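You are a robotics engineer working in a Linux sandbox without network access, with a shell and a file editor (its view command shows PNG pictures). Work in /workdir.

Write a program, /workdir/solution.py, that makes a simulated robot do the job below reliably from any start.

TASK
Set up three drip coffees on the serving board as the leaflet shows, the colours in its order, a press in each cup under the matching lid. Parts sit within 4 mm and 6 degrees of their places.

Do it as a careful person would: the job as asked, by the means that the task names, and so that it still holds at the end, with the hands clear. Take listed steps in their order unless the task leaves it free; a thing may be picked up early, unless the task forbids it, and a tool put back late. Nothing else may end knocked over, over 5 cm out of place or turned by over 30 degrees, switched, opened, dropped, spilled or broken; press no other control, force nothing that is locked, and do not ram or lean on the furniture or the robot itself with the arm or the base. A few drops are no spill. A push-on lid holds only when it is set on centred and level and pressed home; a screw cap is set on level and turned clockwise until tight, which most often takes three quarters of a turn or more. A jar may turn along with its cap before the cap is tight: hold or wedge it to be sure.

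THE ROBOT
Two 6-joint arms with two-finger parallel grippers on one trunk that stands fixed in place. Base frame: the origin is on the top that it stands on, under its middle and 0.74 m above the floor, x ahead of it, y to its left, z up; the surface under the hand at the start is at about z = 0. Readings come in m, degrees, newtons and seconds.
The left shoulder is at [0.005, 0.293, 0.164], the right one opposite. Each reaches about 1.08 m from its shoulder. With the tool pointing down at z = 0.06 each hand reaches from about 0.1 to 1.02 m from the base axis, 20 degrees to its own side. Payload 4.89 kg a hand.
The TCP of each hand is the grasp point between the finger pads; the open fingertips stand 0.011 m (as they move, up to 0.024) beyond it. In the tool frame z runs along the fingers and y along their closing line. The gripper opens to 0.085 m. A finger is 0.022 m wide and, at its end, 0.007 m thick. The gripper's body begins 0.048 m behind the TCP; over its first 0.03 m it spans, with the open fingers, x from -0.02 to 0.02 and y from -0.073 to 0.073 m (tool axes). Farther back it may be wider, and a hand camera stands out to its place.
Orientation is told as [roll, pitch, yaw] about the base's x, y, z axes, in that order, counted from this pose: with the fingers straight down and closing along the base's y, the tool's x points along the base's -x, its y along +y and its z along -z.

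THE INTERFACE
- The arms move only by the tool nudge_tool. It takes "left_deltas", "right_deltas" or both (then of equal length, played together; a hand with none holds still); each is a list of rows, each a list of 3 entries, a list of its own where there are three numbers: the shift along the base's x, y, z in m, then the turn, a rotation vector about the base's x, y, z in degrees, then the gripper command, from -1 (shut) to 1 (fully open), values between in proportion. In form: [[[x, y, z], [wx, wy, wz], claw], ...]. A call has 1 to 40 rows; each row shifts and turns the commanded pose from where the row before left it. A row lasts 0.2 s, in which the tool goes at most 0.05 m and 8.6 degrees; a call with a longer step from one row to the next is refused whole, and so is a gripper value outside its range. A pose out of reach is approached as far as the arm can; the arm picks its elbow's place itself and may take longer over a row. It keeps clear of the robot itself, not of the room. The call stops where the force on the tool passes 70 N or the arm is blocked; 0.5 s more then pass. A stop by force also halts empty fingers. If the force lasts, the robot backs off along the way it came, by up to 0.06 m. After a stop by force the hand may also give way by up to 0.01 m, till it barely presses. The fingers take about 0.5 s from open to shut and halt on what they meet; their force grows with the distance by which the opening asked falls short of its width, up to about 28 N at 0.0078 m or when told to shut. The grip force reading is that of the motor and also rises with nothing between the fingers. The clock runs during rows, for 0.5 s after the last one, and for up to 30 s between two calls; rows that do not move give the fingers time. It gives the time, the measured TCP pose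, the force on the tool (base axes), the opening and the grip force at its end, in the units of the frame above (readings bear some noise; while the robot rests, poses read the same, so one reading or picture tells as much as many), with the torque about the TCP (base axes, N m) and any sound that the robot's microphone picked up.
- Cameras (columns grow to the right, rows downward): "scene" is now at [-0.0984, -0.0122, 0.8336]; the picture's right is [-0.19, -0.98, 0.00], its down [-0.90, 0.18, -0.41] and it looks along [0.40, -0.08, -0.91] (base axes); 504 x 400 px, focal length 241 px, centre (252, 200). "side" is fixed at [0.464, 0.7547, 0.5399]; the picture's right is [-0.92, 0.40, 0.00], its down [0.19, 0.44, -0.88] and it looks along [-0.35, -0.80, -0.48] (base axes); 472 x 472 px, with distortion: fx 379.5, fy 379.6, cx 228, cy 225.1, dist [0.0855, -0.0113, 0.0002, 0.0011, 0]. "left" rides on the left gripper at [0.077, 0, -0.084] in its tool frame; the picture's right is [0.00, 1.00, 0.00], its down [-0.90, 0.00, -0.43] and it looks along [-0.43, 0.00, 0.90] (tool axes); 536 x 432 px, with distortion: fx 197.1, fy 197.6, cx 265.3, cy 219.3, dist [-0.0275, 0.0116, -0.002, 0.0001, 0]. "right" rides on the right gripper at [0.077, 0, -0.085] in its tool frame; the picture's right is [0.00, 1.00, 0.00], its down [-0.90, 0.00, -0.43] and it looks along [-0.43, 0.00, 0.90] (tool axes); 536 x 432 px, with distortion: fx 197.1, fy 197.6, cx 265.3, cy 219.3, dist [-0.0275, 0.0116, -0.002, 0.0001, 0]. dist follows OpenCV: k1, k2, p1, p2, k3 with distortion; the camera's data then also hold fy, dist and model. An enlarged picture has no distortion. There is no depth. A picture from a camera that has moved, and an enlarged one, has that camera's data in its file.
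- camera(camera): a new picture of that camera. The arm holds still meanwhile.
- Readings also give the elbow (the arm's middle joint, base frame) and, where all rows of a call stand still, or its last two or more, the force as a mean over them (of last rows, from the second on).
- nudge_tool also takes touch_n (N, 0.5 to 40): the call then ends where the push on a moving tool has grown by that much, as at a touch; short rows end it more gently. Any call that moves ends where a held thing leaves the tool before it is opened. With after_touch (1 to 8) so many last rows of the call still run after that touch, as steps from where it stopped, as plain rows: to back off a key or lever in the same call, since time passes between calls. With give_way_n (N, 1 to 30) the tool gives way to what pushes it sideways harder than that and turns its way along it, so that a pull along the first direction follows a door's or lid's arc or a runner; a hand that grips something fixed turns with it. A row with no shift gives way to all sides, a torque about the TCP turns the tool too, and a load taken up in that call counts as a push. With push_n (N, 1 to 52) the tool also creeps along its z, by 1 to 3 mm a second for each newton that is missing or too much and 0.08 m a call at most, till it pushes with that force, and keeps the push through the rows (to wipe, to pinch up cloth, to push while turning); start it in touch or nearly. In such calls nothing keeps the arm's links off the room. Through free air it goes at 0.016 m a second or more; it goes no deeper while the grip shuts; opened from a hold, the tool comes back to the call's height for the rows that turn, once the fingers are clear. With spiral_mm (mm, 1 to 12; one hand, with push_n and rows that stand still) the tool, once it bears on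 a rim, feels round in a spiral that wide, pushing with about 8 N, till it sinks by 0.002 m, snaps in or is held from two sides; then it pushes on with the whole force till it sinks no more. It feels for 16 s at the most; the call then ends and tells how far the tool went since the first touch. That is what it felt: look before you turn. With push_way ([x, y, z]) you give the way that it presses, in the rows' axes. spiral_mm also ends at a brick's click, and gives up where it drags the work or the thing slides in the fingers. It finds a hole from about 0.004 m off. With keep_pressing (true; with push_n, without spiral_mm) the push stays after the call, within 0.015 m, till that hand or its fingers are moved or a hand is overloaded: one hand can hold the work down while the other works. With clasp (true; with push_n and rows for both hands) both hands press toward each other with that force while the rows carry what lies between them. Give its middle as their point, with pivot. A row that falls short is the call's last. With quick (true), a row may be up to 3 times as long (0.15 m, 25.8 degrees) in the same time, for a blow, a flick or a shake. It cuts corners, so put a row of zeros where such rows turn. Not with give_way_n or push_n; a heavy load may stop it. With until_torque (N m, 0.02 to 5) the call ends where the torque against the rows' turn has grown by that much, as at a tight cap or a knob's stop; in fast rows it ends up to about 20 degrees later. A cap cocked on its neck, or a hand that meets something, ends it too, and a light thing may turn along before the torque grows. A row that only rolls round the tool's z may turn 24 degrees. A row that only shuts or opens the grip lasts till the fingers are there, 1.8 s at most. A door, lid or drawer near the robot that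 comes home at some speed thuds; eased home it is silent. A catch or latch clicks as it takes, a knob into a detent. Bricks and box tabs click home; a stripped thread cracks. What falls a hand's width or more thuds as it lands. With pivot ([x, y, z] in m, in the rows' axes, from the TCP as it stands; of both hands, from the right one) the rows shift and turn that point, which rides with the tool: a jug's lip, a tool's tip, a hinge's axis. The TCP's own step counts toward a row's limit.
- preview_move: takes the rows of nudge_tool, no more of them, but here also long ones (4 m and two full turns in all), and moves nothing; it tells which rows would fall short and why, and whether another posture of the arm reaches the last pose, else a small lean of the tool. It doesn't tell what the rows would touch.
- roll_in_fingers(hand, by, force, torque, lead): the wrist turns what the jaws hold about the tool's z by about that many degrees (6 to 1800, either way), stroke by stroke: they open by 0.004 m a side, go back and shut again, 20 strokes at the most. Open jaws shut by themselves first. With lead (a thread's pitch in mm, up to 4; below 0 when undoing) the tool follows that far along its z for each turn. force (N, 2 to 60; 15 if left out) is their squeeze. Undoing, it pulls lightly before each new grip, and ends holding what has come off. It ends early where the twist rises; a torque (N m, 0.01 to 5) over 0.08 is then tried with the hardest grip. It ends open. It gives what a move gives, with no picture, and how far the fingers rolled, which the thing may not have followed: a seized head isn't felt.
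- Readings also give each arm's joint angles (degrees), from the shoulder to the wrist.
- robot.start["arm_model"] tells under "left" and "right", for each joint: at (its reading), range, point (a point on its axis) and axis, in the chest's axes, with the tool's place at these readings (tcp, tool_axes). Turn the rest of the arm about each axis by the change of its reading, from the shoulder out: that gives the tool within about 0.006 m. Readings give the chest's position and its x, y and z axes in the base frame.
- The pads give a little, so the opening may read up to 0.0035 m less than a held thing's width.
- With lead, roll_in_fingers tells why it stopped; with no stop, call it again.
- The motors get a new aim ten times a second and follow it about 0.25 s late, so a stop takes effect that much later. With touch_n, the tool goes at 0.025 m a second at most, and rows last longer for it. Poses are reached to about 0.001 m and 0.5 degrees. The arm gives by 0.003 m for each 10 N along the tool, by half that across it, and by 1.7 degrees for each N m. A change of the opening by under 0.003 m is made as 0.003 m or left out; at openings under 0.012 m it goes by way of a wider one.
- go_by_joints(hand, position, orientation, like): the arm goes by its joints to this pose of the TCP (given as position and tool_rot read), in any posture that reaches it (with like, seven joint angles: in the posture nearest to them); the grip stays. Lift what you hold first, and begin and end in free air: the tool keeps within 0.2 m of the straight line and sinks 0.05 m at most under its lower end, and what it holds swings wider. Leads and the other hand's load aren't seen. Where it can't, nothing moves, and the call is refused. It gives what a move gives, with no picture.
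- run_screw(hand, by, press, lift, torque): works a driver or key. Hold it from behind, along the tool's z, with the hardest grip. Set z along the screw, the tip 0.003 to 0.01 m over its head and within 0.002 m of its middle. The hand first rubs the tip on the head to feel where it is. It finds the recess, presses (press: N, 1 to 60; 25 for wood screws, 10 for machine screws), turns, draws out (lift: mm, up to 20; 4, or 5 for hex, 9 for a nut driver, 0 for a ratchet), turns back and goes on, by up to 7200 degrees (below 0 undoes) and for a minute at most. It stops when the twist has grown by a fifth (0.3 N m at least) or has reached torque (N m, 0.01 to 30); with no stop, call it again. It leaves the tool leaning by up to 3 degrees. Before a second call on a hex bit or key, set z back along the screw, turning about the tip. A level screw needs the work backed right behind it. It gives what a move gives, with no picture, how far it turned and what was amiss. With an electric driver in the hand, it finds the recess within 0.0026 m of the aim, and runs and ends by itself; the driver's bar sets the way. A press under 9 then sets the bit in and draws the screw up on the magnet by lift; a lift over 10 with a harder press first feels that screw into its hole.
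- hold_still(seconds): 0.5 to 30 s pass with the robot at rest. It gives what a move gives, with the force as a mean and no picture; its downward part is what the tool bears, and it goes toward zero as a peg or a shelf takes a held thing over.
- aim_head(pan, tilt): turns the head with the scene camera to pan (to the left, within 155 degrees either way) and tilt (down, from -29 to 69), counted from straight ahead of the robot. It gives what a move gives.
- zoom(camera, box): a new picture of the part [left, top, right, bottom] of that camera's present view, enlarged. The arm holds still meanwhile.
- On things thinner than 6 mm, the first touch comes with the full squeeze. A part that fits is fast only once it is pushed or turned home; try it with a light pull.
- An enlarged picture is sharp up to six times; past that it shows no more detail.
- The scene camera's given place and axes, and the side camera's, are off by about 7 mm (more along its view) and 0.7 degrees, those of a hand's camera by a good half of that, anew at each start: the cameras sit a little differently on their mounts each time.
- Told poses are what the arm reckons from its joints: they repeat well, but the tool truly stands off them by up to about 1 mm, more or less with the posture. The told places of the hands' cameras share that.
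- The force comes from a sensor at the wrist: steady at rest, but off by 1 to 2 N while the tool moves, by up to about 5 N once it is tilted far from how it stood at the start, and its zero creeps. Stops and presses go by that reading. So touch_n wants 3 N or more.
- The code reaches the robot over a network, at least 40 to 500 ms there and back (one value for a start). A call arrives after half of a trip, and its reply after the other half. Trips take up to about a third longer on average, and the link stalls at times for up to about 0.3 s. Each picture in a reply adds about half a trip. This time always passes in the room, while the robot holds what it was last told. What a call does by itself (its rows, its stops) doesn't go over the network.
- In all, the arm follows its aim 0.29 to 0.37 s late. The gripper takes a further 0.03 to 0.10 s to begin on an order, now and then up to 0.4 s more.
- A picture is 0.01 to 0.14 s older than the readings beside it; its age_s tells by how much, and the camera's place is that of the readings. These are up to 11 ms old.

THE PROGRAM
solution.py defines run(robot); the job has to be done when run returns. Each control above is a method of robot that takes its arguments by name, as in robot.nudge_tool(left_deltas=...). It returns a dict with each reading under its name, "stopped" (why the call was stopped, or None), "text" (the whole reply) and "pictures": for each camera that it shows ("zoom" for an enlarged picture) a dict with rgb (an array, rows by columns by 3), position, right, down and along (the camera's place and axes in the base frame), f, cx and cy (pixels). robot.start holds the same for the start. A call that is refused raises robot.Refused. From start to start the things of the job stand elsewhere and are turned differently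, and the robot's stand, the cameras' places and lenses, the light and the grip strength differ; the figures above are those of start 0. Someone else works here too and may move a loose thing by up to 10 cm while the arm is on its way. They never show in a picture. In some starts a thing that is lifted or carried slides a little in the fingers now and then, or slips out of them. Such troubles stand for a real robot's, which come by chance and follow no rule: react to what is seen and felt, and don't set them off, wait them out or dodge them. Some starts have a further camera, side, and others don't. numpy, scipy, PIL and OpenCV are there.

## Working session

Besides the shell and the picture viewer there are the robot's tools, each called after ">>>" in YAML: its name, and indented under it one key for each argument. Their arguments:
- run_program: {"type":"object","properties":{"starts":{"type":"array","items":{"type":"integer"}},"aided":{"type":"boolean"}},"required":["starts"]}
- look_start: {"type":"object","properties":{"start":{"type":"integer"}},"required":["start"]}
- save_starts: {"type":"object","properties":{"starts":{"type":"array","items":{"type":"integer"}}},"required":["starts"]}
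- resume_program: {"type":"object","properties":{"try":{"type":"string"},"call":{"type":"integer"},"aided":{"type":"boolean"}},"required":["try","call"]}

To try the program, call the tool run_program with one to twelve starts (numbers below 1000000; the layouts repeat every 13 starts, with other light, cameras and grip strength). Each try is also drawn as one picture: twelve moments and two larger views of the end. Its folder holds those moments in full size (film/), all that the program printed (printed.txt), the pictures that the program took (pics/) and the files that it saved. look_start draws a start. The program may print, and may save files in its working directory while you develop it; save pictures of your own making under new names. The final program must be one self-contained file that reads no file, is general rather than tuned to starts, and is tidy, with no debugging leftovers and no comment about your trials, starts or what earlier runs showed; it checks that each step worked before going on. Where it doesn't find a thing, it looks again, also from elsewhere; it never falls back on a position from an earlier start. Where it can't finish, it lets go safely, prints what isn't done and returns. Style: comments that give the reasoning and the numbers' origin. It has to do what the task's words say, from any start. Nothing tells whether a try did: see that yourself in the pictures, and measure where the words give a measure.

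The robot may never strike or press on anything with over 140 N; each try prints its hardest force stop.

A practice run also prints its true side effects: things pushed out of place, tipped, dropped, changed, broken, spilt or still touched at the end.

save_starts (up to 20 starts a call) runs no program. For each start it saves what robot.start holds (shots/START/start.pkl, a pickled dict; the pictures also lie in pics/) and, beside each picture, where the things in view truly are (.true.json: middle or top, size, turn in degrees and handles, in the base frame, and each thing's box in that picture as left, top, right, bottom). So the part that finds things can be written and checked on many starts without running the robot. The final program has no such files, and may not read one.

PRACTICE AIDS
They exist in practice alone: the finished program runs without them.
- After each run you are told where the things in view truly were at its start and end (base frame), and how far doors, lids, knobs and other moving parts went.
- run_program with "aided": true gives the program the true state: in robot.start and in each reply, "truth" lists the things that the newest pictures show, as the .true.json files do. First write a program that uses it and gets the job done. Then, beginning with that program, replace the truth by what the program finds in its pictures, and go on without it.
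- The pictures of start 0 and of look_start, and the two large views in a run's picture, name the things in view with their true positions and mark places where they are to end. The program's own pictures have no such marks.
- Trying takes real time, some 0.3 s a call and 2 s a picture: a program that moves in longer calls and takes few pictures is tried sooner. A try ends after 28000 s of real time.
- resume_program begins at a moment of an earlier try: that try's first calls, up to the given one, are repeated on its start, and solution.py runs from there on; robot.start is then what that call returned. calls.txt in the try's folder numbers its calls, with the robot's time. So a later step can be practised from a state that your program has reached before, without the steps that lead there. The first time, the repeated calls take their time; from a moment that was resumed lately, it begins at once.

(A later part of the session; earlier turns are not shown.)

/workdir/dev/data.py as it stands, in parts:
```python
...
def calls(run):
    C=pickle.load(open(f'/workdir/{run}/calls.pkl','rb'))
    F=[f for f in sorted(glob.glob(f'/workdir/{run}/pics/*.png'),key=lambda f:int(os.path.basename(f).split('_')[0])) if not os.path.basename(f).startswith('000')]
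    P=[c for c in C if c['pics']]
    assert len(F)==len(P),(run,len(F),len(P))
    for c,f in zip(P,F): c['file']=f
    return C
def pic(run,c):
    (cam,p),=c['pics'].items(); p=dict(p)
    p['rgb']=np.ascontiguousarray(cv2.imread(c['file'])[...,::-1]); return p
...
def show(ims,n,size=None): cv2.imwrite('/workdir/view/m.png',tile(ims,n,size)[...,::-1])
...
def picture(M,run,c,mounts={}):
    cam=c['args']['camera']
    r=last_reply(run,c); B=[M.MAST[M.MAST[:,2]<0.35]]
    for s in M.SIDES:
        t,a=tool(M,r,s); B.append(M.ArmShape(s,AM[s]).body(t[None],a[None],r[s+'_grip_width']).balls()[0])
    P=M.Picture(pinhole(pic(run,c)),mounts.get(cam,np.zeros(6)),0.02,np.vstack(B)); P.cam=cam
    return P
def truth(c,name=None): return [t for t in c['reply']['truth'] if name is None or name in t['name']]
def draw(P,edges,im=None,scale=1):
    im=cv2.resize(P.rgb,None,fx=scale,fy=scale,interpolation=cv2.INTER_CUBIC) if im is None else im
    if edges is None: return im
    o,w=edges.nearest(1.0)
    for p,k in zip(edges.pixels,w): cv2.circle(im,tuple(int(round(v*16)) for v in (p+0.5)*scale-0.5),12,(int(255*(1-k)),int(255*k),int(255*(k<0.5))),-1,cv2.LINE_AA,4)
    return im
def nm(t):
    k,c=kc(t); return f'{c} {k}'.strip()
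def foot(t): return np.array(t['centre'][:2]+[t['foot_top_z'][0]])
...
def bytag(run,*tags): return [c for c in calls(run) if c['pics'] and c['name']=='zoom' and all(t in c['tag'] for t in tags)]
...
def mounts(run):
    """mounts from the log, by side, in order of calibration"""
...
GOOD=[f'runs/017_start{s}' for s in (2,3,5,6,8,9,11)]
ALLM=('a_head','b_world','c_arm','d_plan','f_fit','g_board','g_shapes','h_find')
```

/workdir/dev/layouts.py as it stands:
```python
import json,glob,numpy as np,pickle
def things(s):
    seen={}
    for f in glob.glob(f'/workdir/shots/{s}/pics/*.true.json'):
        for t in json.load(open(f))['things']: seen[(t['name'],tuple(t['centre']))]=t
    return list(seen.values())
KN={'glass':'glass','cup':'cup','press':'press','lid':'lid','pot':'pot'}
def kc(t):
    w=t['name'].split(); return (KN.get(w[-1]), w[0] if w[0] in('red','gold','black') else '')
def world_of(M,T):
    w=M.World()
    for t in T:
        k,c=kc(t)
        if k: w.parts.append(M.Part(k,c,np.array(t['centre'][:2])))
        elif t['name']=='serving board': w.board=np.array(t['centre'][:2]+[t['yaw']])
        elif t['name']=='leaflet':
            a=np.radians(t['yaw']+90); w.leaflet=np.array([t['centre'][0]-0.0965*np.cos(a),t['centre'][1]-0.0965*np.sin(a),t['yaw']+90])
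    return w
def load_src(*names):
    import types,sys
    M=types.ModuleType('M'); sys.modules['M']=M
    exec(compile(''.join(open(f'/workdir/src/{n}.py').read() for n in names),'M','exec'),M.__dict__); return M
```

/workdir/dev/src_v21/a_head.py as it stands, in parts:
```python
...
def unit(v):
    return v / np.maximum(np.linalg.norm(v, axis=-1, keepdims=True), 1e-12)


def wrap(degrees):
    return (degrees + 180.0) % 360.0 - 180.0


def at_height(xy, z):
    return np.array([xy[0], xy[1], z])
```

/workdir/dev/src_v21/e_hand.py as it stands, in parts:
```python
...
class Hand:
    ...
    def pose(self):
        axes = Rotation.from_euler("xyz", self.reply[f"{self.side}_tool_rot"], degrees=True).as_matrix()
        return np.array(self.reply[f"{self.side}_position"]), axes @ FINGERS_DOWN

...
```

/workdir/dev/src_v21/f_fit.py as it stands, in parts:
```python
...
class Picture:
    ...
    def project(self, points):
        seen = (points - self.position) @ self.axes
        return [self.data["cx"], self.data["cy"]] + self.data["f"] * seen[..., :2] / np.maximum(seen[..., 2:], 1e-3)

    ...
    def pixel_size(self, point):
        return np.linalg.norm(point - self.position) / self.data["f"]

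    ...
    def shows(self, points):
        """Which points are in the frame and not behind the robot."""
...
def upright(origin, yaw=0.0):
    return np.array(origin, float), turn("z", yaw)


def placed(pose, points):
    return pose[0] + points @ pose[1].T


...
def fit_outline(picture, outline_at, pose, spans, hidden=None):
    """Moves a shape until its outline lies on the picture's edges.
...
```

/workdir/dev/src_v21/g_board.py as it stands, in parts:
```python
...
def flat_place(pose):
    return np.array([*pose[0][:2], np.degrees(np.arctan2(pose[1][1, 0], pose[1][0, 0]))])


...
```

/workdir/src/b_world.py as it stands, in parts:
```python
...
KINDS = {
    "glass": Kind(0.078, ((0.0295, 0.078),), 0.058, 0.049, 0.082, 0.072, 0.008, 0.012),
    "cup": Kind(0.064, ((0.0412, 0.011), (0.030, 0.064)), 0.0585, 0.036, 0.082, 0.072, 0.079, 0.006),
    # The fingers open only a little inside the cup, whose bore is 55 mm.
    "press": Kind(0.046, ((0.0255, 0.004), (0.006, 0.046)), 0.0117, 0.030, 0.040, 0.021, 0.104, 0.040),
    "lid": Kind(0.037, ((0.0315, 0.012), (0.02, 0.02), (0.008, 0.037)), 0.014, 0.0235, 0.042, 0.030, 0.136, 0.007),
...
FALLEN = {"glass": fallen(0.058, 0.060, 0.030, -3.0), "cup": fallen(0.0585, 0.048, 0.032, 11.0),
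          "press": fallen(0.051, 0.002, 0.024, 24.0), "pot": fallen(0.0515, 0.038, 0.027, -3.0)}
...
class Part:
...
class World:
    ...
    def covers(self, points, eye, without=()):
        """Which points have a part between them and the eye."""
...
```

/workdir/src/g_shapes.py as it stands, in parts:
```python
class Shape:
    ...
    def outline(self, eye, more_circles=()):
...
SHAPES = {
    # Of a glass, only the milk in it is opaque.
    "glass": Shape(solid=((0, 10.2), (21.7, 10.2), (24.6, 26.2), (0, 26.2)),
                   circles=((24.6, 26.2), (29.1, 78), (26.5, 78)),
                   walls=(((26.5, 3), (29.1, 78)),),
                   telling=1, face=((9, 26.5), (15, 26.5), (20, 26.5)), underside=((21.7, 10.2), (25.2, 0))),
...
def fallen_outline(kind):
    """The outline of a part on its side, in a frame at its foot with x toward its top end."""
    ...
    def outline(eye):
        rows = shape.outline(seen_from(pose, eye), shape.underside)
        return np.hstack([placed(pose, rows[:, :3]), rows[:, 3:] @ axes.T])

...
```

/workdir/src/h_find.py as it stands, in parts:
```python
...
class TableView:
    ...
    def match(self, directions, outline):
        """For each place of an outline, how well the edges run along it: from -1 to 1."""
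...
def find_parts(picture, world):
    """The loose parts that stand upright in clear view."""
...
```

```bash
cd /workdir && cat dev/wrap.py dev/data.py dev/rep.py; for r in runs/024_*; do echo == $r; cat $r/printed.txt | head -60; done
```

```text
# ---- development wrapper (not part of the solution)
import pickle as _pk, time as _tm, traceback as _tb
np.set_printoptions(precision=4,suppress=True,linewidth=200)
_LOG=[]; _R=[None]
def _say(*a): _LOG.append(f'[{_R[0].n}] '+' '.join(str(x) for x in a))
class _Log:
    def __init__(s,robot): s.r=robot; s.start=robot.start; s.Refused=robot.Refused; s.n=0; s.calls=[]; s.tag=None; s.truth=robot.start.get('truth')
    def __getattr__(s,name):
        def f(**k):
            import sys
            fr=sys._getframe(1); st=[]
            while fr: st.append(fr.f_code.co_name); fr=fr.f_back
            r=getattr(s.r,name)(**k); s.n+=1
            s.calls.append(dict(n=s.n,name=name,args=k,tag=tuple(x for x in st[1:6] if x!='g'),real=_tm.time(),reply={a:b for a,b in r.items() if a!='pictures'},pics={c:{a:b for a,b in p.items() if a!='rgb'} for c,p in r.get('pictures',{}).items()}))
            if 'truth' in r: s.truth=r['truth']
            odd=[l for l in r.get('text','').split('\n') if ('leant' in l or 'short' in l or ('stopped' in l and 'as much as was asked' not in l) or 'sound' in l or 'heard' in l)]
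            if odd: _say('  !!',name,' / '.join(odd)[:300])
            return r
        return f
def _hook(owner,name,after):
    fn=getattr(owner,name) if not isinstance(owner,dict) else owner[name]
    def g(*a,**k):
        r=fn(*a,**k); after(r,*a,**k); return r
    if isinstance(owner,dict): owner[name]=g
    else: setattr(owner,name,g)
_FITS=[]
_hook(globals(),'fit_outline',lambda r,*a,**k:_FITS.append(r))
_hook(globals(),'fit_mount',lambda r,p,b,w:_say('mount',len(p),r))
def _true(name,at):
    T=[t for t in (_R[0].truth or []) if t['name'].split()[-1]==name.split()[-1] and (' ' not in name or t['name'].split()[0]==name.split()[0])]
    t=min(T,key=lambda t:np.linalg.norm(np.array(t['centre'])-at),default=None)
    return '' if t is None else f"true-me {np.round((np.array(t['centre'])-at)*1000,1)} tilt {t['tilt']}"
_hook(Workplace,'take_note',lambda r,s,p:_say('  note',[q.name for q in r],'missing',dict(s.world.missing()),'extra',dict(s.world.names()-THE_SET)))
_hook(Workplace,'survey',lambda r,s:_say('SURVEYED',s.order,s.world.board,s.world.leaflet,[(p.name,p.xy.round(3).tolist()) for p in s.world.loose()]))
_hook(Workplace,'fit_part',lambda r,s,pic,p,w:_say('  fit',p.name,f'sup {r.support:.2f} shift',np.round((r.xy-p.xy)*1000,1),_true(p.name,r.pose[0]+p.spec.height/2*UP)))
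_hook(Workplace,'locate_seat',lambda r,s,h,g:_say('  seat',f'{_FITS[-1].support:.2f}',None if r is None else np.round((r-s.world.ring_xy(g.ring))*1000,1)))
def _ll(r,s,h):
    p=h.load_pose(); nom=h.pose()[0]-grasp_offset(h.load.spec,h.pose()[1])
    _say('  load',f'firm {_FITS[-3].support:.2f} slid {_FITS[-2].support:.2f} {_FITS[-1].support:.2f}','off',np.round((p[0]-nom)@p[1]*1000,1),'tilt',round(np.degrees(np.arccos(min(p[1][2,2],1))),1),'w',h.width,_true(h.load.name,placed(p,h.load.spec.height/2*UP)))
_hook(Workplace,'locate_load',_ll)
_hook(Job,'lower_load',lambda r,s,h,g,y:_say('  lowered',r,np.round((h.load_pose()[0]-g.foot)*1000,1),'touch' if h.reply['stopped'] else 'NO TOUCH'))
_hook(Job,'next_plan',lambda p,s:_say('PLAN',p.part.name,p.part.xy,'->',p.goal.ring,p.goal.xy,p.side,'park',p.park,'lean',p.take_lean,p.take_yaw,p.leave_yaw,round(p.cost,1)))
_hook(Job,'take',lambda r,s,h,p:_say('  take',r,h.width))
_hook(Setback,'__init__',lambda r,s,m:_say('SETBACK',m))
_run=run
def run(robot):
    r=_R[0]=_Log(robot)
    try: _run(r)
    except Exception: _say(_tb.format_exc()); raise
    finally:
        _pk.dump(r.calls,open('calls.pkl','wb')); open('log.txt','w').write('\n'.join(_LOG))
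        print('real',round(_tm.time()-r.calls[0]['real']))
_hook(Workplace,'look_for_fallen',lambda r,s,n,p:_say('  fallen',n,len(p),r and (r.xy,round(r.lying)),r and _true(n,at_height(r.xy,0.03))))
_hook(Job,'stand_up',lambda r,s,h,p:_say('  stood',p.part.name))
import pickle,json,cv2,numpy as np,glob,os
RUNS={0:'runs/010_start0',**{s:f'runs/011_start{s}' for s in range(1,13)}}
import functools
@functools.lru_cache(4)
def calls(run):
    C=pickle.load(open(f'/workdir/{run}/calls.pkl','rb'))
    F=[f for f in sorted(glob.glob(f'/workdir/{run}/pics/*.png'),key=lambda f:int(os.path.basename(f).split('_')[0])) if not os.path.basename(f).startswith('000')]
    P=[c for c in C if c['pics']]
    assert len(F)==len(P),(run,len(F),len(P))
    for c,f in zip(P,F): c['file']=f
    return C
def pic(run,c):
    (cam,p),=c['pics'].items(); p=dict(p)
    p['rgb']=np.ascontiguousarray(cv2.imread(c['file'])[...,::-1]); return p
def tagged(run,tag):
    return [c for c in calls(run) if c['pics'] and c['name'] in('camera','zoom') and (c['tag']==tag or (isinstance(c['tag'],tuple) and c['tag'][0]==tag))]
def tile(ims,n,size=None):
    if size: ims=[cv2.resize(i,None,fx=size/max(i.shape[:2]),fy=size/max(i.shape[:2]),interpolation=cv2.INTER_AREA) for i in ims]
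    h=max(i.shape[0] for i in ims); w=max(i.shape[1] for i in ims)
    rows=(len(ims)+n-1)//n
    o=np.zeros((rows*h,n*w,3),np.uint8)
    for k,i in enumerate(ims): o[k//n*h:k//n*h+i.shape[0],k%n*w:k%n*w+i.shape[1]]=i
    return o
def show(ims,n,size=None): cv2.imwrite('/workdir/view/m.png',tile(ims,n,size)[...,::-1])
import sys; sys.path.insert(0,'/workdir/dev')
from layouts import load_src,kc
def pinhole(p):
    if 'dist' not in p: return p
    K=np.array([[p['f'],0,p['cx']],[0,p.get('fy',p['f']),p['cy']],[0,0,1]]); K2=K.copy(); K2[1,1]=p['f']
    q=dict(p); m=cv2.initUndistortRectifyMap(K,np.array(p['dist']),None,K2,p['rgb'].shape[1::-1],cv2.CV_32FC1)
    q['rgb']=cv2.remap(p['rgb'],*m,cv2.INTER_CUBIC,borderMode=cv2.BORDER_REPLICATE); del q['dist']; return q
AM=pickle.load(open('/workdir/shots/0/start.pkl','rb'))['arm_model']
def tool(M,reply,side):
    return np.array(reply[side+'_position']),M.Rotation.from_euler('xyz',reply[side+'_tool_rot'],degrees=True).as_matrix()@M.FINGERS_DOWN
def last_reply(run,c):
    if 'left_position' in c['reply']: return c['reply']
    return [k for k in calls(run) if k['n']<c['n'] and 'left_position' in k['reply']][-1]['reply']
def picture(M,run,c,mounts={}):
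    cam=c['args']['camera']
    r=last_reply(run,c); B=[M.MAST[M.MAST[:,2]<0.35]]
    for s in M.SIDES:
        t,a=tool(M,r,s); B.append(M.ArmShape(s,AM[s]).body(t[None],a[None],r[s+'_grip_width']).balls()[0])
    P=M.Picture(pinhole(pic(run,c)),mounts.get(cam,np.zeros(6)),0.02,np.vstack(B)); P.cam=cam
    return P
def truth(c,name=None): return [t for t in c['reply']['truth'] if name is None or name in t['name']]
def draw(P,edges,im=None,scale=1):
    im=cv2.resize(P.rgb,None,fx=scale,fy=scale,interpolation=cv2.INTER_CUBIC) if im is None else im
    if edges is None: return im
    o,w=edges.nearest(1.0)
    for p,k in zip(edges.pixels,w): cv2.circle(im,tuple(int(round(v*16)) for v in (p+0.5)*scale-0.5),12,(int(255*(1-k)),int(255*k),int(255*(k<0.5))),-1,cv2.LINE_AA,4)
    return im
def nm(t):
    k,c=kc(t); return f'{c} {k}'.strip()
def foot(t): return np.array(t['centre'][:2]+[t['foot_top_z'][0]])
def nearest(c,name,at): return min([t for t in truth(c) if nm(t)==name],key=lambda t:np.linalg.norm(np.array(t['centre'])-at),default=None)
def bytag(run,*tags): return [c for c in calls(run) if c['pics'] and c['name']=='zoom' and all(t in c['tag'] for t in tags)]
import re
def mounts(run):
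    """mounts from the log, by side, in order of calibration"""
    out={}; C=calls(run)
    for l in open(f'/workdir/{run}/log.txt'):
        m=re.match(r'\[(\d+)\] mount \d \(array\(\[(.*?)\]\)',l)
        if m:
            side=[c for c in C if c['n']<=int(m[1]) and c['name']=='zoom'][-1]['args']['camera']
            out[side]=np.array([float(x) for x in m[2].split(',')])
    return out
GOOD=[f'runs/017_start{s}' for s in (2,3,5,6,8,9,11)]
ALLM=('a_head','b_world','c_arm','d_plan','f_fit','g_board','g_shapes','h_find')
"""Short report of runs: setbacks, slips, weakest supports, end state."""
import sys; sys.path.insert(0,'/workdir/dev')
from data import *
for run in sorted(glob.glob(f'/workdir/runs/{sys.argv[1]}_start*')):
    run=run[9:]
    if not os.path.exists(f'/workdir/{run}/log.txt'): print(run,'no log'); continue
    L=open(f'/workdir/{run}/log.txt').read().split('\n'); C=calls(run)
    sup=lambda pat:min([float(x) for l in L for x in re.findall(pat,l)],default=9)
    print(run,'min seat',sup(r'seat (\d\.\d+)'),'load',min(max(map(float,m)) for l in L for m in re.findall(r'firm (\S+) slid (\S+) (\S+)',l)),'fit',sup(r'sup (\d\.\d+)'),'lowered False',sum('lowered False' in l for l in L),'plans',sum('PLAN' in l for l in L))
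    for l in L:
        if 'SETBACK' in l or 'take False' in l or 'lowered False' in l or 'Traceback' in l or ('!!' in l and 'preview' not in l and 'left the tool' not in l): print('    ',l[:150])
    for i,c in enumerate(C):
        if 'left the tool' in (c['reply'].get('stopped') or ''):
            s=[k for k in c['args'] if 'deltas' in k][0][:-7]; g=[k for k in C[:i] if k['tag'][:2]==('set_opening','take')][-1]
            name=[l for l in L if 'PLAN' in l and int(l[1:].split(']')[0])<c['n']][-1].split('PLAN ')[1].split(' [')[0]
            print('     SLIP',name,c['tag'][2],'after',round(c['reply']['time_s']-g['reply']['time_s'],1),'s from',g['reply'][s+'_position'],'at',c['reply'][s+'_position'],'heard' in c['reply']['text'])
            nx=[k for k in C[i:] if k['name']=='zoom'][:8]
            print('       ',{(t['name'],tuple(t['centre']),t['tilt']) for k in nx for t in k['reply'].get('truth',[]) if nm(t)==name and (t['tilt']>2 or t['centre'][2]<0.045)})
== runs/024_start1
glass tries 0 moves 1 missing {}
cup tries 0 moves 1 missing {}
press the left hand was stopped: out of reach
press the left hand was stopped: out of reach
press the left hand was stopped: out of reach
real 862
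Traceback (most recent call last):
  File "solution.py", line 1859, in run
    try: _run(r)
         ~~~~^^^
  File "solution.py", line 1915, in _run
    job.get_clear(); job.park_both(); job.head.zoom()
                     ~~~~~~~~~~~~~^^
  File "solution.py", line 1396, in park_both
    self.try_park(hand, heading)
    ~~~~~~~~~~~~~^^^^^^^^^^^^^^^
  File "solution.py", line 1387, in try_park
    if self.try_travel(hand, tcp[0], axes[0]):
       ~~~~~~~~~~~~~~~^^^^^^^^^^^^^^^^^^^^^^^
  File "solution.py", line 1372, in try_travel
    hand.follow(legs)
    ~~~~~~~~~~~^^^^^^
  File "solution.py", line 707, in follow
    raise Setback(f"the {self.side} hand was stopped: {stopped}")
<run_path>.Setback: the left hand was stopped: out of reach
== runs/024_start10
glass the glass is no longer where it was
glass tries 1 moves 1 missing {}
cup tries 0 moves 1 missing {}
press tries 0 moves 1 missing {}
pot tries 0 moves 0 missing {}
real 1573
== runs/024_start3
glass the glass is no longer where it was
glass the glass is no longer where it was
== runs/024_start7
glass the glass is no longer where it was
glass the glass is no longer where it was
glass tries 2 moves 1 missing {}
cup the gold cup is no longer where it was
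cup tries 1 moves 4 missing {}
press tries 0 moves 1 missing {}
real 1886
```

```bash
cd /workdir && for r in 024_start10 024_start7 024_start1; do echo == $r; grep -n -E "TOPPLED|fallen|PLAN|SETBACK|stood|take " runs/$r/log.txt | cut -c1-170; done
```

```text
== 024_start10
20:[59]   take True 0.0585
21:[65] TOPPLED glass [0.34 0.4 ] 140.0
58:[128]   fallen glass 36 (array([0.3486, 0.3961]), -39) true-me [-15.6  12.9  -1. ] tilt 87
60:[128] PLAN glass [0.3486 0.3961] -> None [0.34 0.48] left park 120.0 lean -32.0 141.09852352238374 90.0 0.7
62:[133]   fallen glass 1 None None
63:[133] SETBACK the glass is no longer where it was
100:[196]   fallen glass 36 (array([0.3487, 0.3963]), -39) true-me [-15.7  12.7  -1. ] tilt 87
102:[196] PLAN glass [0.3487 0.3963] -> None [0.34 0.48] right park 120.0 lean -32.0 140.7840444682165 -50.0 1.6
104:[199]   fallen glass 1 (array([0.3498, 0.3927]), -42) true-me [-16.8  16.3  -1. ] tilt 87
106:[207]   take True 0.0585
107:[213]   stood glass
123:[248]   take True 0.0588
124:[254] TOPPLED gold cup [0.18 0.16] 70.0
161:[318]   fallen gold cup 36 (array([0.1928, 0.1444]), -113) true-me [4.2 8.6 5. ] tilt 101
163:[318] PLAN gold cup [0.1928 0.1444] -> None [0.18 0.08] right park 120.0 lean -32.0 66.95725519797534 60.0 0.2
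165:[321]   fallen gold cup 1 (array([0.1918, 0.1372]), -113) true-me [ 5.2 15.8  5. ] tilt 101
167:[329]   take True 0.0585
168:[335]   stood gold cup
184:[370]   take True 0.012
185:[376] TOPPLED press [ 0.34 -0.4 ] -130.0
222:[439]   fallen press 36 (array([ 0.3316, -0.4253]), 54) true-me [  9.4  16.3 -15. ] tilt 114
224:[439] PLAN press [ 0.3316 -0.4253] -> None [ 0.34 -0.52] right park 120.0 lean -32.0 234.27190846857513 -120.0 1.0
226:[442]   fallen press 1 (array([ 0.3317, -0.4253]), 54) true-me [  9.3  16.3 -15. ] tilt 114
228:[450]   take True 0.0507
229:[456]   stood press
267:[520]   fallen press 37 (array([ 0.479 , -0.1184]), -52) true-me [ -58.  -340.6   -7. ] tilt 0
272:[530]   take True 0.0504
273:[536] TOPPLED pot [ 0.34 -0.4 ] -170.0
== 024_start7
20:[61]   take True 0.0585
21:[67] TOPPLED glass [ 0.34 -0.04] -110.0
59:[131]   fallen glass 37 (array([ 0.3196, -0.0545]), 72) true-me [ 0.4 -1.5 -2. ] tilt 86
61:[131] PLAN glass [ 0.3196 -0.0545] -> None [ 0.38 -0.08] left park 120.0 lean -32.0 251.97965021751332 -70.0 2.0
63:[136]   fallen glass 1 None None
64:[136] SETBACK the glass is no longer where it was
103:[202]   fallen glass 38 (array([ 0.3132, -0.0516]), 72) true-me [ 6.8 -4.4 -2. ] tilt 86
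105:[202] PLAN glass [ 0.3132 -0.0516] -> None [ 0.38 -0.08] right park 120.0 lean -32.0 252.41506559987516 -50.0 3.2
107:[205]   fallen glass 1 None None
108:[205] SETBACK the glass is no longer where it was
146:[269]   fallen glass 37 (array([ 0.3165, -0.0534]), 72) true-me [ 3.5 -2.6 -2. ] tilt 86
148:[269] PLAN glass [ 0.3165 -0.0534] -> None [ 0.38 -0.08] right park 120.0 lean 52.0 72.28660876549908 30.0 3.5
150:[272]   fallen glass 1 (array([ 0.3242, -0.0358]), 72) true-me [ -4.2 -20.2  -2. ] tilt 86
152:[279]   take True 0.0588
153:[285]   stood glass
169:[321]   take True 0.0591
170:[327] TOPPLED gold cup [0.34 0.52] 110.0
208:[391]   fallen gold cup 37 (array([0.3263, 0.4963]), -67) true-me [-8.3 13.7  5. ] tilt 101
210:[391] PLAN gold cup [0.3263 0.4963] -> None [0.38 0.44] left park 120.0 lean -32.0 112.9316475368726 110.0 0.5
212:[396]   fallen gold cup 1 None None
213:[396] SETBACK the gold cup is no longer where it was
251:[460]   fallen gold cup 37 (array([0.3262, 0.4963]), -67) true-me [-8.2 13.7  5. ] tilt 101
253:[460] PLAN gold cup [0.3262 0.4963] -> None [0.38 0.44] right park 150.0 lean -32.0 112.87964789842049 -60.0 1.8
255:[465]   fallen gold cup 1 (array([0.3245, 0.4943]), -59) true-me [-6.5 15.7  5. ] tilt 101
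256:[465]   take False 0.0819
257:[465] PLAN gold cup [0.3245 0.4943] -> None [0.38 0.52] left park 120.0 lean -16.0 121.31812148270313 120.0 2.0
259:[471]   fallen gold cup 1 (array([0.3241, 0.4965]), -67) true-me [-6.1 13.5  5. ] tilt 101
260:[471]   take False 0.0819
261:[471] PLAN gold cup [0.3241 0.4965] -> None [0.38 0.52] left park 120.0 lean -16.0 112.56169217913106 110.0 1.4
263:[474]   fallen gold cup 1 (array([0.3262, 0.4955]), -60) true-me [-8.2 14.5  5. ] tilt 101
264:[474]   take False 0.0819
265:[474] PLAN gold cup [0.3262 0.4955] -> None [0.38 0.44] left park 120.0 lean -16.0 119.68064914077321 120.0 1.5
267:[477]   fallen gold cup 1 (array([0.3249, 0.4961]), -64) true-me [-6.9 13.9  5. ] tilt 101
269:[486]   take True 0.0597
270:[492]   stood gold cup
286:[527]   take True 0.012
287:[533] TOPPLED press [0.42 0.08] -110.0
325:[597]   fallen press 37 (array([0.4454, 0.0415]), 87) true-me [  3.6  19.5 -15. ] tilt 114
327:[597] PLAN press [0.4454 0.0415] -> None [0.38 0.08] right park 120.0 lean -32.0 267.4180693454057 40.0 3.2
329:[600]   fallen press 1 (array([0.4468, 0.042 ]), 88) true-me [  2.2  19.  -15. ] tilt 114
331:[607]   take True 0.0501
332:[613]   stood press
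370:[677]   fallen press 37 (array([ 0.4179, -0.1462]), 20) true-me [ -91.9 -161.8   -7. ] tilt 0
376:[684]   take False 0.0768
== 024_start1
17:[52]   take True 0.0583
18:[58] TOPPLED glass [0.42 0.08] -100.0
56:[122]   fallen glass 37 (array([0.4196, 0.0901]), 80) true-me [ -3.6 -23.1  -1. ] tilt 87
58:[122] PLAN glass [0.4196 0.0901] -> None [0.38 0.04] left park 120.0 lean -32.0 259.6963236045852 -80.0 0.5
60:[127]   fallen glass 1 (array([0.4203, 0.0893]), 80) true-me [ -4.3 -22.3  -1. ] tilt 87
62:[133]   take True 0.0583
63:[139]   stood glass
76:[170]   take True 0.0583
77:[176] TOPPLED red cup [ 0.46 -0.52] -150.0
115:[240]   fallen red cup 37 (array([ 0.4778, -0.5131]), 29) true-me [-11.8  -7.9   5. ] tilt 101
117:[240] PLAN red cup [ 0.4778 -0.5131] -> None [ 0.42 -0.48] right park 120.0 lean -32.0 208.77435296685496 -140.0 0.7
119:[243]   fallen red cup 1 (array([ 0.4787, -0.5123]), 32) true-me [-12.7  -8.7   5. ] tilt 101
121:[252]   take True 0.0577
122:[258]   stood red cup
136:[283]   take False 0.04
139:[298]   take True 0.0115
140:[304] TOPPLED press [ 0.46 -0.4 ] -40.0
142:[306] SETBACK the left hand was stopped: out of reach
144:[308] SETBACK the left hand was stopped: out of reach
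146:[310] SETBACK the left hand was stopped: out of reach
148:[312] SETBACK the left hand was stopped: out of reach
150:[314] SETBACK the left hand was stopped: out of reach
```

```bash
cd /workdir && cat > dev/t_hover.py <<'E'
import sys,time; sys.path.insert(0,'/workdir/dev')
from data import *
M=load_src(*ALLM)
ims=[]
for run in ('runs/024_start10','runs/024_start7','runs/024_start1'):
    L=open(f'/workdir/{run}/log.txt').read().split('\n'); C=calls(run); plan=None
    for l in L:
        m=re.match(r'\[(\d+)\] PLAN (.*?) \[ ?(\S+) +(\S+) *\] -> None .* lean (\S+) (\S+)',l)
        if m: plan=m
        m=re.match(r'\[(\d+)\]   fallen (.*) 1 ',l)
        if m:
            c=[c for c in C if c['n']==int(m[1])][0]; kind=plan[2].split()[-1]
            xy=np.array([float(plan[3]),float(plan[4])]); yaw=float(plan[6])-(180 if float(plan[5])<0 else 0)
            P=picture(M,run,c,mounts(run))
            T=[t for t in truth(c) if nm(t)==plan[2] and t['tilt']>45][0]
            t0=time.time()
            out=[]
            for sp in ((0.03,0.03,0,0,0,0.15),):
                f=M.fit_outline(P,M.fallen_outline(kind),M.upright(M.at_height(xy,0),yaw),sp)
                spc=M.FALLEN[kind]; mid=M.placed(f.pose,np.array([(M.KINDS[kind].height/2-spc.hold)*np.cos(np.radians(spc.droop)),0,0]))
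                out.append(f'{f.support:.2f} seen {f.share_seen:.2f} yaw {M.flat_place(f.pose)[2]:.0f} err {np.round((mid[:2]-T["centre"][:2])*1000)}')
            print(run,m[1],plan[2],plan[5],round(M.wrap(yaw)),out,round(time.time()-t0,2),T.get('turn'))
            im=draw(P,f.edges,scale=2); u,v=(P.project(M.at_height(f.xy,0.03))*2).astype(int); r=int(0.08/P.pixel_size(f.pose[0])*2)
            ims.append(cv2.resize(cv2.getRectSubPix(im,(2*r,2*r),(float(u),float(v))),(300,300),interpolation=cv2.INTER_AREA))
show(ims,5)
E
python dev/t_hover.py
```

```text
runs/024_start10 133 glass -32.0 -39 ['0.60 seen 1.00 yaw -40 err [-1.  1.]'] 0.04 None
runs/024_start10 199 glass -32.0 -39 ['0.52 seen 1.00 yaw -40 err [ 1. -2.]'] 0.03 None
runs/024_start10 321 gold cup -32.0 -113 ['0.66 seen 1.00 yaw -113 err [ 1. -1.]'] 0.03 None
runs/024_start10 442 press -32.0 54 ['0.71 seen 1.00 yaw 54 err [ 2. -1.]'] 0.02 None
runs/024_start7 136 glass -32.0 72 ['0.44 seen 1.00 yaw 73 err [-2.  5.]'] 0.04 None
runs/024_start7 205 glass -32.0 72 ['0.46 seen 1.00 yaw 73 err [-4. -2.]'] 0.04 None
runs/024_start7 272 glass 52.0 72 ['0.38 seen 1.00 yaw 75 err [-4.  2.]'] 0.05 None
runs/024_start7 396 gold cup -32.0 -67 ['0.54 seen 1.00 yaw -66 err [ 3. -1.]'] 0.03 None
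runs/024_start7 465 gold cup -32.0 -67 ['0.65 seen 1.00 yaw -67 err [-2.  3.]'] 0.03 None
runs/024_start7 471 gold cup -16.0 -59 ['0.63 seen 1.00 yaw -67 err [ 3. -1.]'] 0.04 None
runs/024_start7 474 gold cup -16.0 -67 ['0.58 seen 1.00 yaw -66 err [ 3. -0.]'] 0.04 None
runs/024_start7 477 gold cup -16.0 -60 ['0.63 seen 1.00 yaw -67 err [ 3. -1.]'] 0.03 None
runs/024_start7 600 press -32.0 87 ['0.72 seen 1.00 yaw 89 err [-3. -3.]'] 0.02 None
runs/024_start1 127 glass -32.0 80 ['0.42 seen 1.00 yaw 81 err [-0.  5.]'] 0.03 None
runs/024_start1 243 red cup -32.0 29 ['0.67 seen 1.00 yaw 28 err [-2.  1.]'] 0.03 None
```

View /workdir/view/m.png

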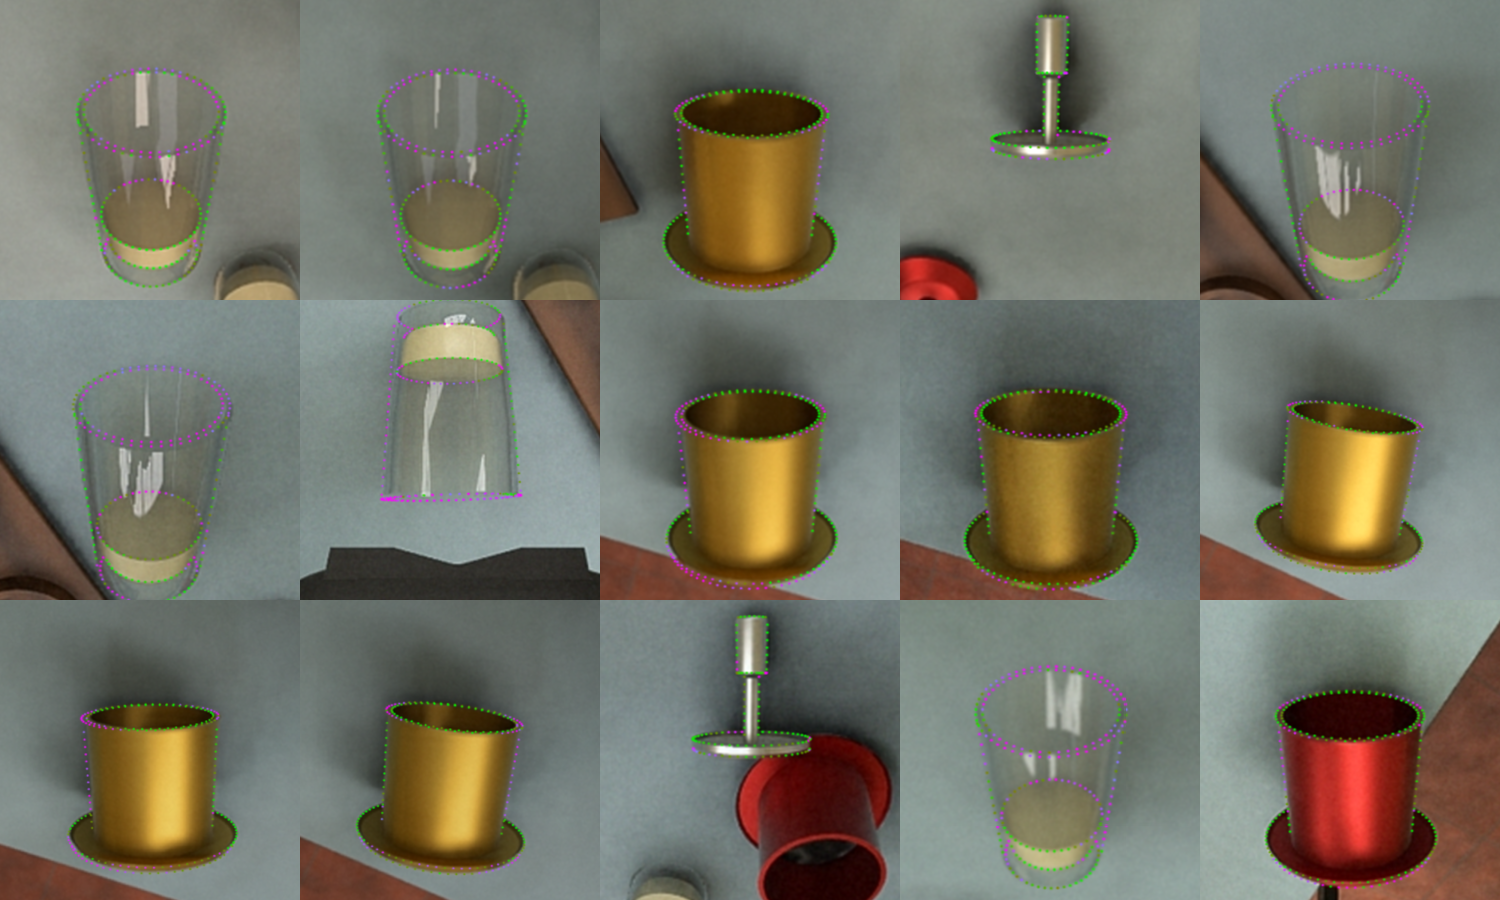

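```bash
cd /workdir && cat dev/t_find2.py; cat dev/layouts.py | head -50; tail -30 runs/024_start10/log.txt | cut -c1-250; cat runs/024_start1/log.txt | tail -14 | cut -c1-400
```

```text
import sys,time; sys.path.insert(0,'/workdir/dev')
from data import *
from layouts import things,world_of
from multiprocessing import Pool
cv2.setNumThreads(1); np.set_printoptions(precision=3,suppress=True,linewidth=200)
M=load_src(*ALLM)
def work(r):
    s=int(r.split('start')[1]); out=[]; C=bytag(r,'look_for_parts')+bytag(r,'still_there'); w0=world_of(M,things(s%13)); ok=0; mo=mounts(r)
    for c in C:
        P=picture(M,r,c,mo); tol=0.035 if P.cam=='scene' else 0.025; T=[t for t in truth(c) if kc(t)[0]]
        w=M.World([M.Part(*kc(t),foot(t)[:2],foot(t)[2],0) for t in T if foot(t)[2]>0.003],w0.board,w0.leaflet)
        allw=M.World([M.Part(*kc(t),foot(t)[:2],foot(t)[2]) for t in T])
        F=M.find_parts(P,w)
        for p in F:
            t=nearest(c,p.name,M.at_height(p.xy,0))
            if t is None or np.linalg.norm(foot(t)[:2]-p.xy)>tol: out.append(f'FALSE {r} {c["n"]} {P.cam} {p.name} {p.xy} near '+nm(min(T,key=lambda t:np.linalg.norm(foot(t)[:2]-p.xy))))
            else: ok+=1
        for t,q in zip(T,allw.parts):
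            if foot(t)[2]<0.003 and t['tilt']<3 and not any(p.name==nm(t) and np.linalg.norm(foot(t)[:2]-p.xy)<tol for p in F):
                o=M.SHAPES[kc(t)[0]].outline(P.position-foot(t))[:,:3]+foot(t)
                if (P.shows(o)&~allw.covers(o,P.position,[q])).mean()>0.9 and M.unit(P.position-foot(t))[2]>0.6:
                    f=M.fit_outline(P,M.SHAPES[q.kind].outline,M.upright(foot(t)),(tol,tol,0,0,0,0))
                    out.append(f'miss {r} {c["n"]} {P.cam} {nm(t)} px {P.pixel_size(foot(t))*1000:.1f} cos {M.unit(P.position-foot(t))[2]:.2f} sup {f.support:.2f} {M.colour_of(P,q.kind,f.pose)!r}')
    return out,ok
with Pool(2) as p: R=p.map(work,sys.argv[1:] or GOOD,1)
print(sum(r[1] for r in R)); print('\n'.join(sorted(sum([r[0] for r in R],[]))))
import json,glob,numpy as np,pickle
def things(s):
    seen={}
    for f in glob.glob(f'/workdir/shots/{s}/pics/*.true.json'):
        for t in json.load(open(f))['things']: seen[(t['name'],tuple(t['centre']))]=t
    return list(seen.values())
KN={'glass':'glass','cup':'cup','press':'press','lid':'lid','pot':'pot'}
def kc(t):
    w=t['name'].split(); return (KN.get(w[-1]), w[0] if w[0] in('red','gold','black') else '')
def world_of(M,T):
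    w=M.World()
    for t in T:
        k,c=kc(t)
        if k: w.parts.append(M.Part(k,c,np.array(t['centre'][:2])))
        elif t['name']=='serving board': w.board=np.array(t['centre'][:2]+[t['yaw']])
        elif t['name']=='leaflet':
            a=np.radians(t['yaw']+90); w.leaflet=np.array([t['centre'][0]-0.0965*np.cos(a),t['centre'][1]-0.0965*np.sin(a),t['yaw']+90])
    return w
def load_src(*names):
    import types,sys
    M=types.ModuleType('M'); sys.modules['M']=M
    exec(compile(''.join(open(f'/workdir/src/{n}.py').read() for n in names),'M','exec'),M.__dict__); return M
[509]   note ['gold cup', 'press', 'pot'] missing {'press': 1} extra {}
[510]   note ['gold cup', 'black cup'] missing {'press': 1} extra {}
[511]   note ['black lid', 'red lid', 'press', 'pot'] missing {'press': 1} extra {}
[512]   note ['gold cup', 'black cup', 'red cup', 'glass', 'black lid', 'pot'] missing {'press': 1} extra {}
[513]   note ['black cup', 'glass', 'glass'] missing {'press': 1} extra {}
[516]   note ['pot', 'press', 'black lid'] missing {'press': 1} extra {}
[517]   note ['red cup', 'pot', 'press', 'gold lid', 'black lid'] missing {'press': 1} extra {}
[518]   note ['glass'] missing {'press': 1} extra {}
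[519]   note ['black lid'] missing {'press': 1} extra {}
[520]   note ['pot', 'red cup', 'press', 'gold lid'] missing {'press': 1} extra {}
[520]   fallen press 37 (array([ 0.479 , -0.1184]), -52) true-me [ -58.  -340.6   -7. ] tilt 0
[520] SURVEYED ['gold', 'black', 'red'] [  0.2884  -0.0262 261.7351] [ 0.5532  0.0339 -2.7499] [('gold cup', [0.179, 0.082]), ('press', [0.049, -0.105]), ('black cup', [0.341, 0.264]), ('glass', [0.334, 0.485]), ('glass', [0.219, 0.407]), ('pot', [0.
[522]   !! nudge_tool heard: thud
[523]   note ['pot', 'gold lid'] missing {} extra {}
[525]   fit pot sup 0.67 shift [-0.1 -0.1] true-me [-1.2  1.9  0.5] tilt 0
[530]   take True 0.0504
[536] TOPPLED pot [ 0.34 -0.4 ] -170.0
[542]   note ['press', 'black lid'] missing {'glass': 3, 'press': 2, 'pot': 1, 'red cup': 1, 'red lid': 1, 'gold cup': 1, 'gold lid': 1, 'black cup': 1} extra {}
[543]   note ['gold cup', 'press', 'press'] missing {'glass': 3, 'press': 1, 'pot': 1, 'red cup': 1, 'red lid': 1, 'gold lid': 1, 'black cup': 1} extra {}
[544]   note ['glass', 'glass'] missing {'glass': 1, 'press': 1, 'pot': 1, 'red cup': 1, 'red lid': 1, 'gold lid': 1, 'black cup': 1} extra {}
[545]   note ['black lid', 'press'] missing {'glass': 1, 'pot': 1, 'red cup': 1, 'red lid': 1, 'gold lid': 1, 'black cup': 1} extra {}
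[546]   note ['red cup', 'gold lid', 'black lid'] missing {'glass': 1, 'pot': 1, 'red lid': 1, 'black cup': 1} extra {}
[547]   note ['black cup', 'glass', 'glass', 'glass'] missing {'pot': 1, 'red lid': 1} extra {}
[550]   note ['glass', 'black cup', 'glass', 'glass'] missing {'pot': 1, 'red lid': 1} extra {}
[551]   note ['red cup', 'black cup', 'glass'] missing {'pot': 1, 'red lid': 1} extra {}
[552]   note ['glass', 'glass', 'black cup', 'glass'] missing {'pot': 1, 'red lid': 1} extra {}
[557]   note ['black lid', 'red lid', 'press', 'pot'] missing {} extra {}
[558]   note ['red lid', 'press', 'black lid'] missing {} extra {}
[559]   note ['gold lid', 'black lid'] missing {} extra {}
[559] SURVEYED ['gold', 'black', 'red'] [  0.2884  -0.0262 261.7351] [ 0.5532  0.0339 -2.7499] [('press', [-0.044, -0.263]), ('black lid', [0.384, -0.305]), ('gold cup', [0.186, 0.09]), ('press', [0.052, -0.101]), ('glass', [0.335, 0.486]), ('glass',
    job.get_clear(); job.park_both(); job.head.zoom()
                     ~~~~~~~~~~~~~^^
  File "solution.py", line 1396, in park_both
    self.try_park(hand, heading)
    ~~~~~~~~~~~~~^^^^^^^^^^^^^^^
  File "solution.py", line 1387, in try_park
    if self.try_travel(hand, tcp[0], axes[0]):
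       ~~~~~~~~~~~~~~~^^^^^^^^^^^^^^^^^^^^^^^
  File "solution.py", line 1372, in try_travel
    hand.follow(legs)
    ~~~~~~~~~~~^^^^^^
  File "solution.py", line 707, in follow
    raise Setback(f"the {self.side} hand was stopped: {stopped}")
<run_path>.Setback: the left hand was stopped: out of reach
```

```bash
cd /workdir && cat > dev/t_false.py <<'E'
import sys,time; sys.path.insert(0,'/workdir/dev')
from data import *
from layouts import things,world_of
from multiprocessing import Pool
cv2.setNumThreads(1); np.set_printoptions(precision=3,suppress=True,linewidth=200)
M=load_src(*ALLM)
def work(r):
    s=int(r.split('start')[1]); out=[]; C=bytag(r,'look_for_parts')+bytag(r,'still_there')+bytag(r,'close_look'); w0=world_of(M,things(s%13)); n=0; mo=mounts(r)
    for c in C:
        L=[t for t in truth(c) if kc(t)[0] and t['tilt']>45]
        if not L: continue
        P=picture(M,r,c,mo); w=M.World([],w0.board,w0.leaflet); n+=len(L)
        for p in M.find_parts(P,w):
            for t in L:
                if np.linalg.norm(np.array(t['centre'][:2])-p.xy)<0.04:
                    f=M.fit_outline(P,M.SHAPES[p.kind].outline,M.upright(p.foot),(0.003,0.003,0,0,0,0))
                    im=draw(P,f.edges,scale=2); u,v=(P.project(M.at_height(f.xy,0.03))*2).astype(int); q=int(0.07/P.pixel_size(f.pose[0])*2)
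                    out.append((f'{r} {c["n"]} {P.cam} {c["tag"][1]} lying {nm(t)} as {p.name} sup {f.support:.2f}',cv2.resize(cv2.getRectSubPix(im,(2*q,2*q),(float(u),float(v))),(200,200),interpolation=cv2.INTER_AREA)))
    return out,n
with Pool(2) as p: R=p.map(work,sys.argv[1:],1)
print(sum(r[1] for r in R)); O=sum([r[0] for r in R],[]); print('\n'.join(o[0] for o in O)); show([o[1] for o in O],8)
E
export OMP_NUM_THREADS=1 OPENBLAS_NUM_THREADS=1; time python dev/t_false.py runs/023_start10 runs/023_start3 runs/023_start7 runs/024_start10 runs/024_start7 runs/024_start1
```

```text
1128
runs/023_start10 189 right survey lying pot as pot sup 0.42
runs/023_start3 232 right survey lying pot as pot sup 0.46
real	3m46.163s
user	6m48.902s
sys	0m21.763s
```

```bash
cd /workdir && python - <<'E'
import sys; sys.path.insert(0,'dev')
from data import *
C=calls('runs/024_start10')
for c in C:
    if c['n'] in (536,542,543,557,558): print(c['n'],[ (t['name'],t['centre'],t['tilt']) for t in c['reply'].get('truth',[]) if 'pot' in t['name']])
ims=[cv2.imread('view/m.png')[...,::-1]]+[pic('runs/024_start10',c)['rgb'] for c in C if c['n']==557]
show(ims,1)
E
```

```text
536 [('sugar pot', [0.324, -0.395, 0.026], 90)]
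542 [('sugar pot', [0.324, -0.395, 0.026], 90)]
543 [('sugar pot', [0.324, -0.395, 0.026], 90)]
557 [('sugar pot', [0.324, -0.395, 0.026], 90)]
558 [('sugar pot', [0.324, -0.395, 0.026], 90)]
```

View /workdir/view/m.png

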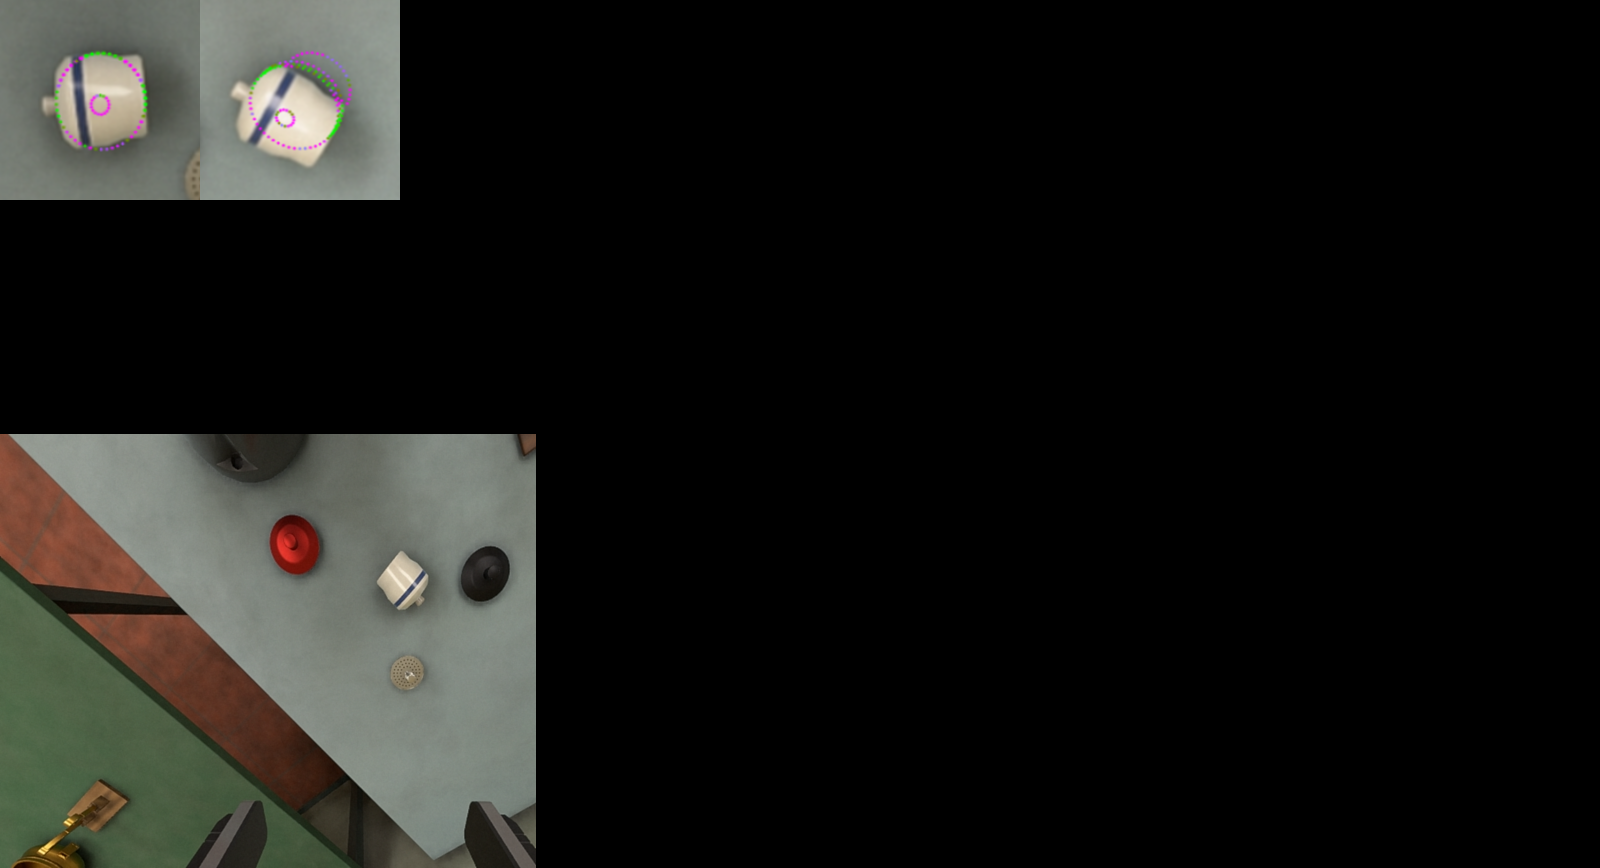

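```bash
cd /workdir && cat > dev/t_pot.py <<'E'
import sys,time; sys.path.insert(0,'/workdir/dev')
from data import *
from layouts import things,world_of
from multiprocessing import Pool
cv2.setNumThreads(1); np.set_printoptions(precision=3,suppress=True,linewidth=200)
M=load_src(*ALLM)
def work(r):
    out=[]; C=bytag(r,'look_for_parts')+bytag(r,'still_there')+bytag(r,'take','locate'); mo=mounts(r)
    for c in C:
        T=[t for t in truth(c) if kc(t)[0]]
        allw=M.World([M.Part(*kc(t),foot(t)[:2],foot(t)[2]) for t in T]); P=None
        for t,q in zip(T,allw.parts):
            if q.kind in('pot','glass') and q.z<0.003 and t['tilt']<3:
                P=P or picture(M,r,c,mo)
                o=M.SHAPES[q.kind].outline(P.position-foot(t))[:,:3]+foot(t)
                if (P.shows(o)&~allw.covers(o,P.position,[q])).mean()>0.9 and M.unit(P.position-foot(t))[2]>0.5:
                    f=M.fit_outline(P,M.SHAPES[q.kind].outline,M.upright(foot(t)),(0.02,0.02,0,0,0,0))
                    out.append((q.kind,'scene' if P.cam=='scene' else c['tag'][0] if c['tag'][0]!='zoom' else c['tag'][1],f.support))
    return out
with Pool(2) as p: R=sum(p.map(work,sys.argv[1:] or GOOD,1),[])
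for k in sorted({r[:2] for r in R}):
    v=[r[2] for r in R if r[:2]==k]; print(k,len(v),np.percentile(v,[0,2,10,50,90]))
E
export OMP_NUM_THREADS=1 OPENBLAS_NUM_THREADS=1; ls -d runs/01[5-9]* runs/020* | tr '\n' ' '; time python dev/t_pot.py runs/017_start{2,3,5,6,8,9,11} runs/019_start{1,10,12,4,7} runs/020_start{14,15,16,17,21,22}
```

```text
runs/016_start0 runs/016_start1 runs/017_start0 runs/017_start1 runs/017_start10 runs/017_start11 runs/017_start2 runs/017_start3 runs/017_start4 runs/017_start5 runs/017_start6 runs/017_start7 runs/017_start8 runs/017_start9 runs/018_start4 runs/019_start0 runs/019_start1 runs/019_start10 runs/019_start12 runs/019_start4 runs/019_start7 runs/020_start14 runs/020_start15 runs/020_start16 runs/020_start17 runs/020_start21 runs/020_start22 ('glass', 'locate') 56 [0.303 0.308 0.434 0.612 0.687]
('glass', 'look_for_parts') 87 [0.51  0.554 0.584 0.678 0.806]
('glass', 'scene') 79 [0.485 0.505 0.555 0.602 0.711]
('glass', 'still_there') 64 [0.498 0.528 0.635 0.72  0.863]
('pot', 'locate') 25 [0.509 0.564 0.68  0.757 0.824]
('pot', 'look_for_parts') 16 [0.634 0.659 0.717 0.758 0.801]
('pot', 'scene') 63 [0.401 0.547 0.749 0.82  0.868]
('pot', 'still_there') 55 [0.645 0.696 0.757 0.83  0.937]
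real	0m10.768s
user	0m17.838s
sys	0m0.523s
```

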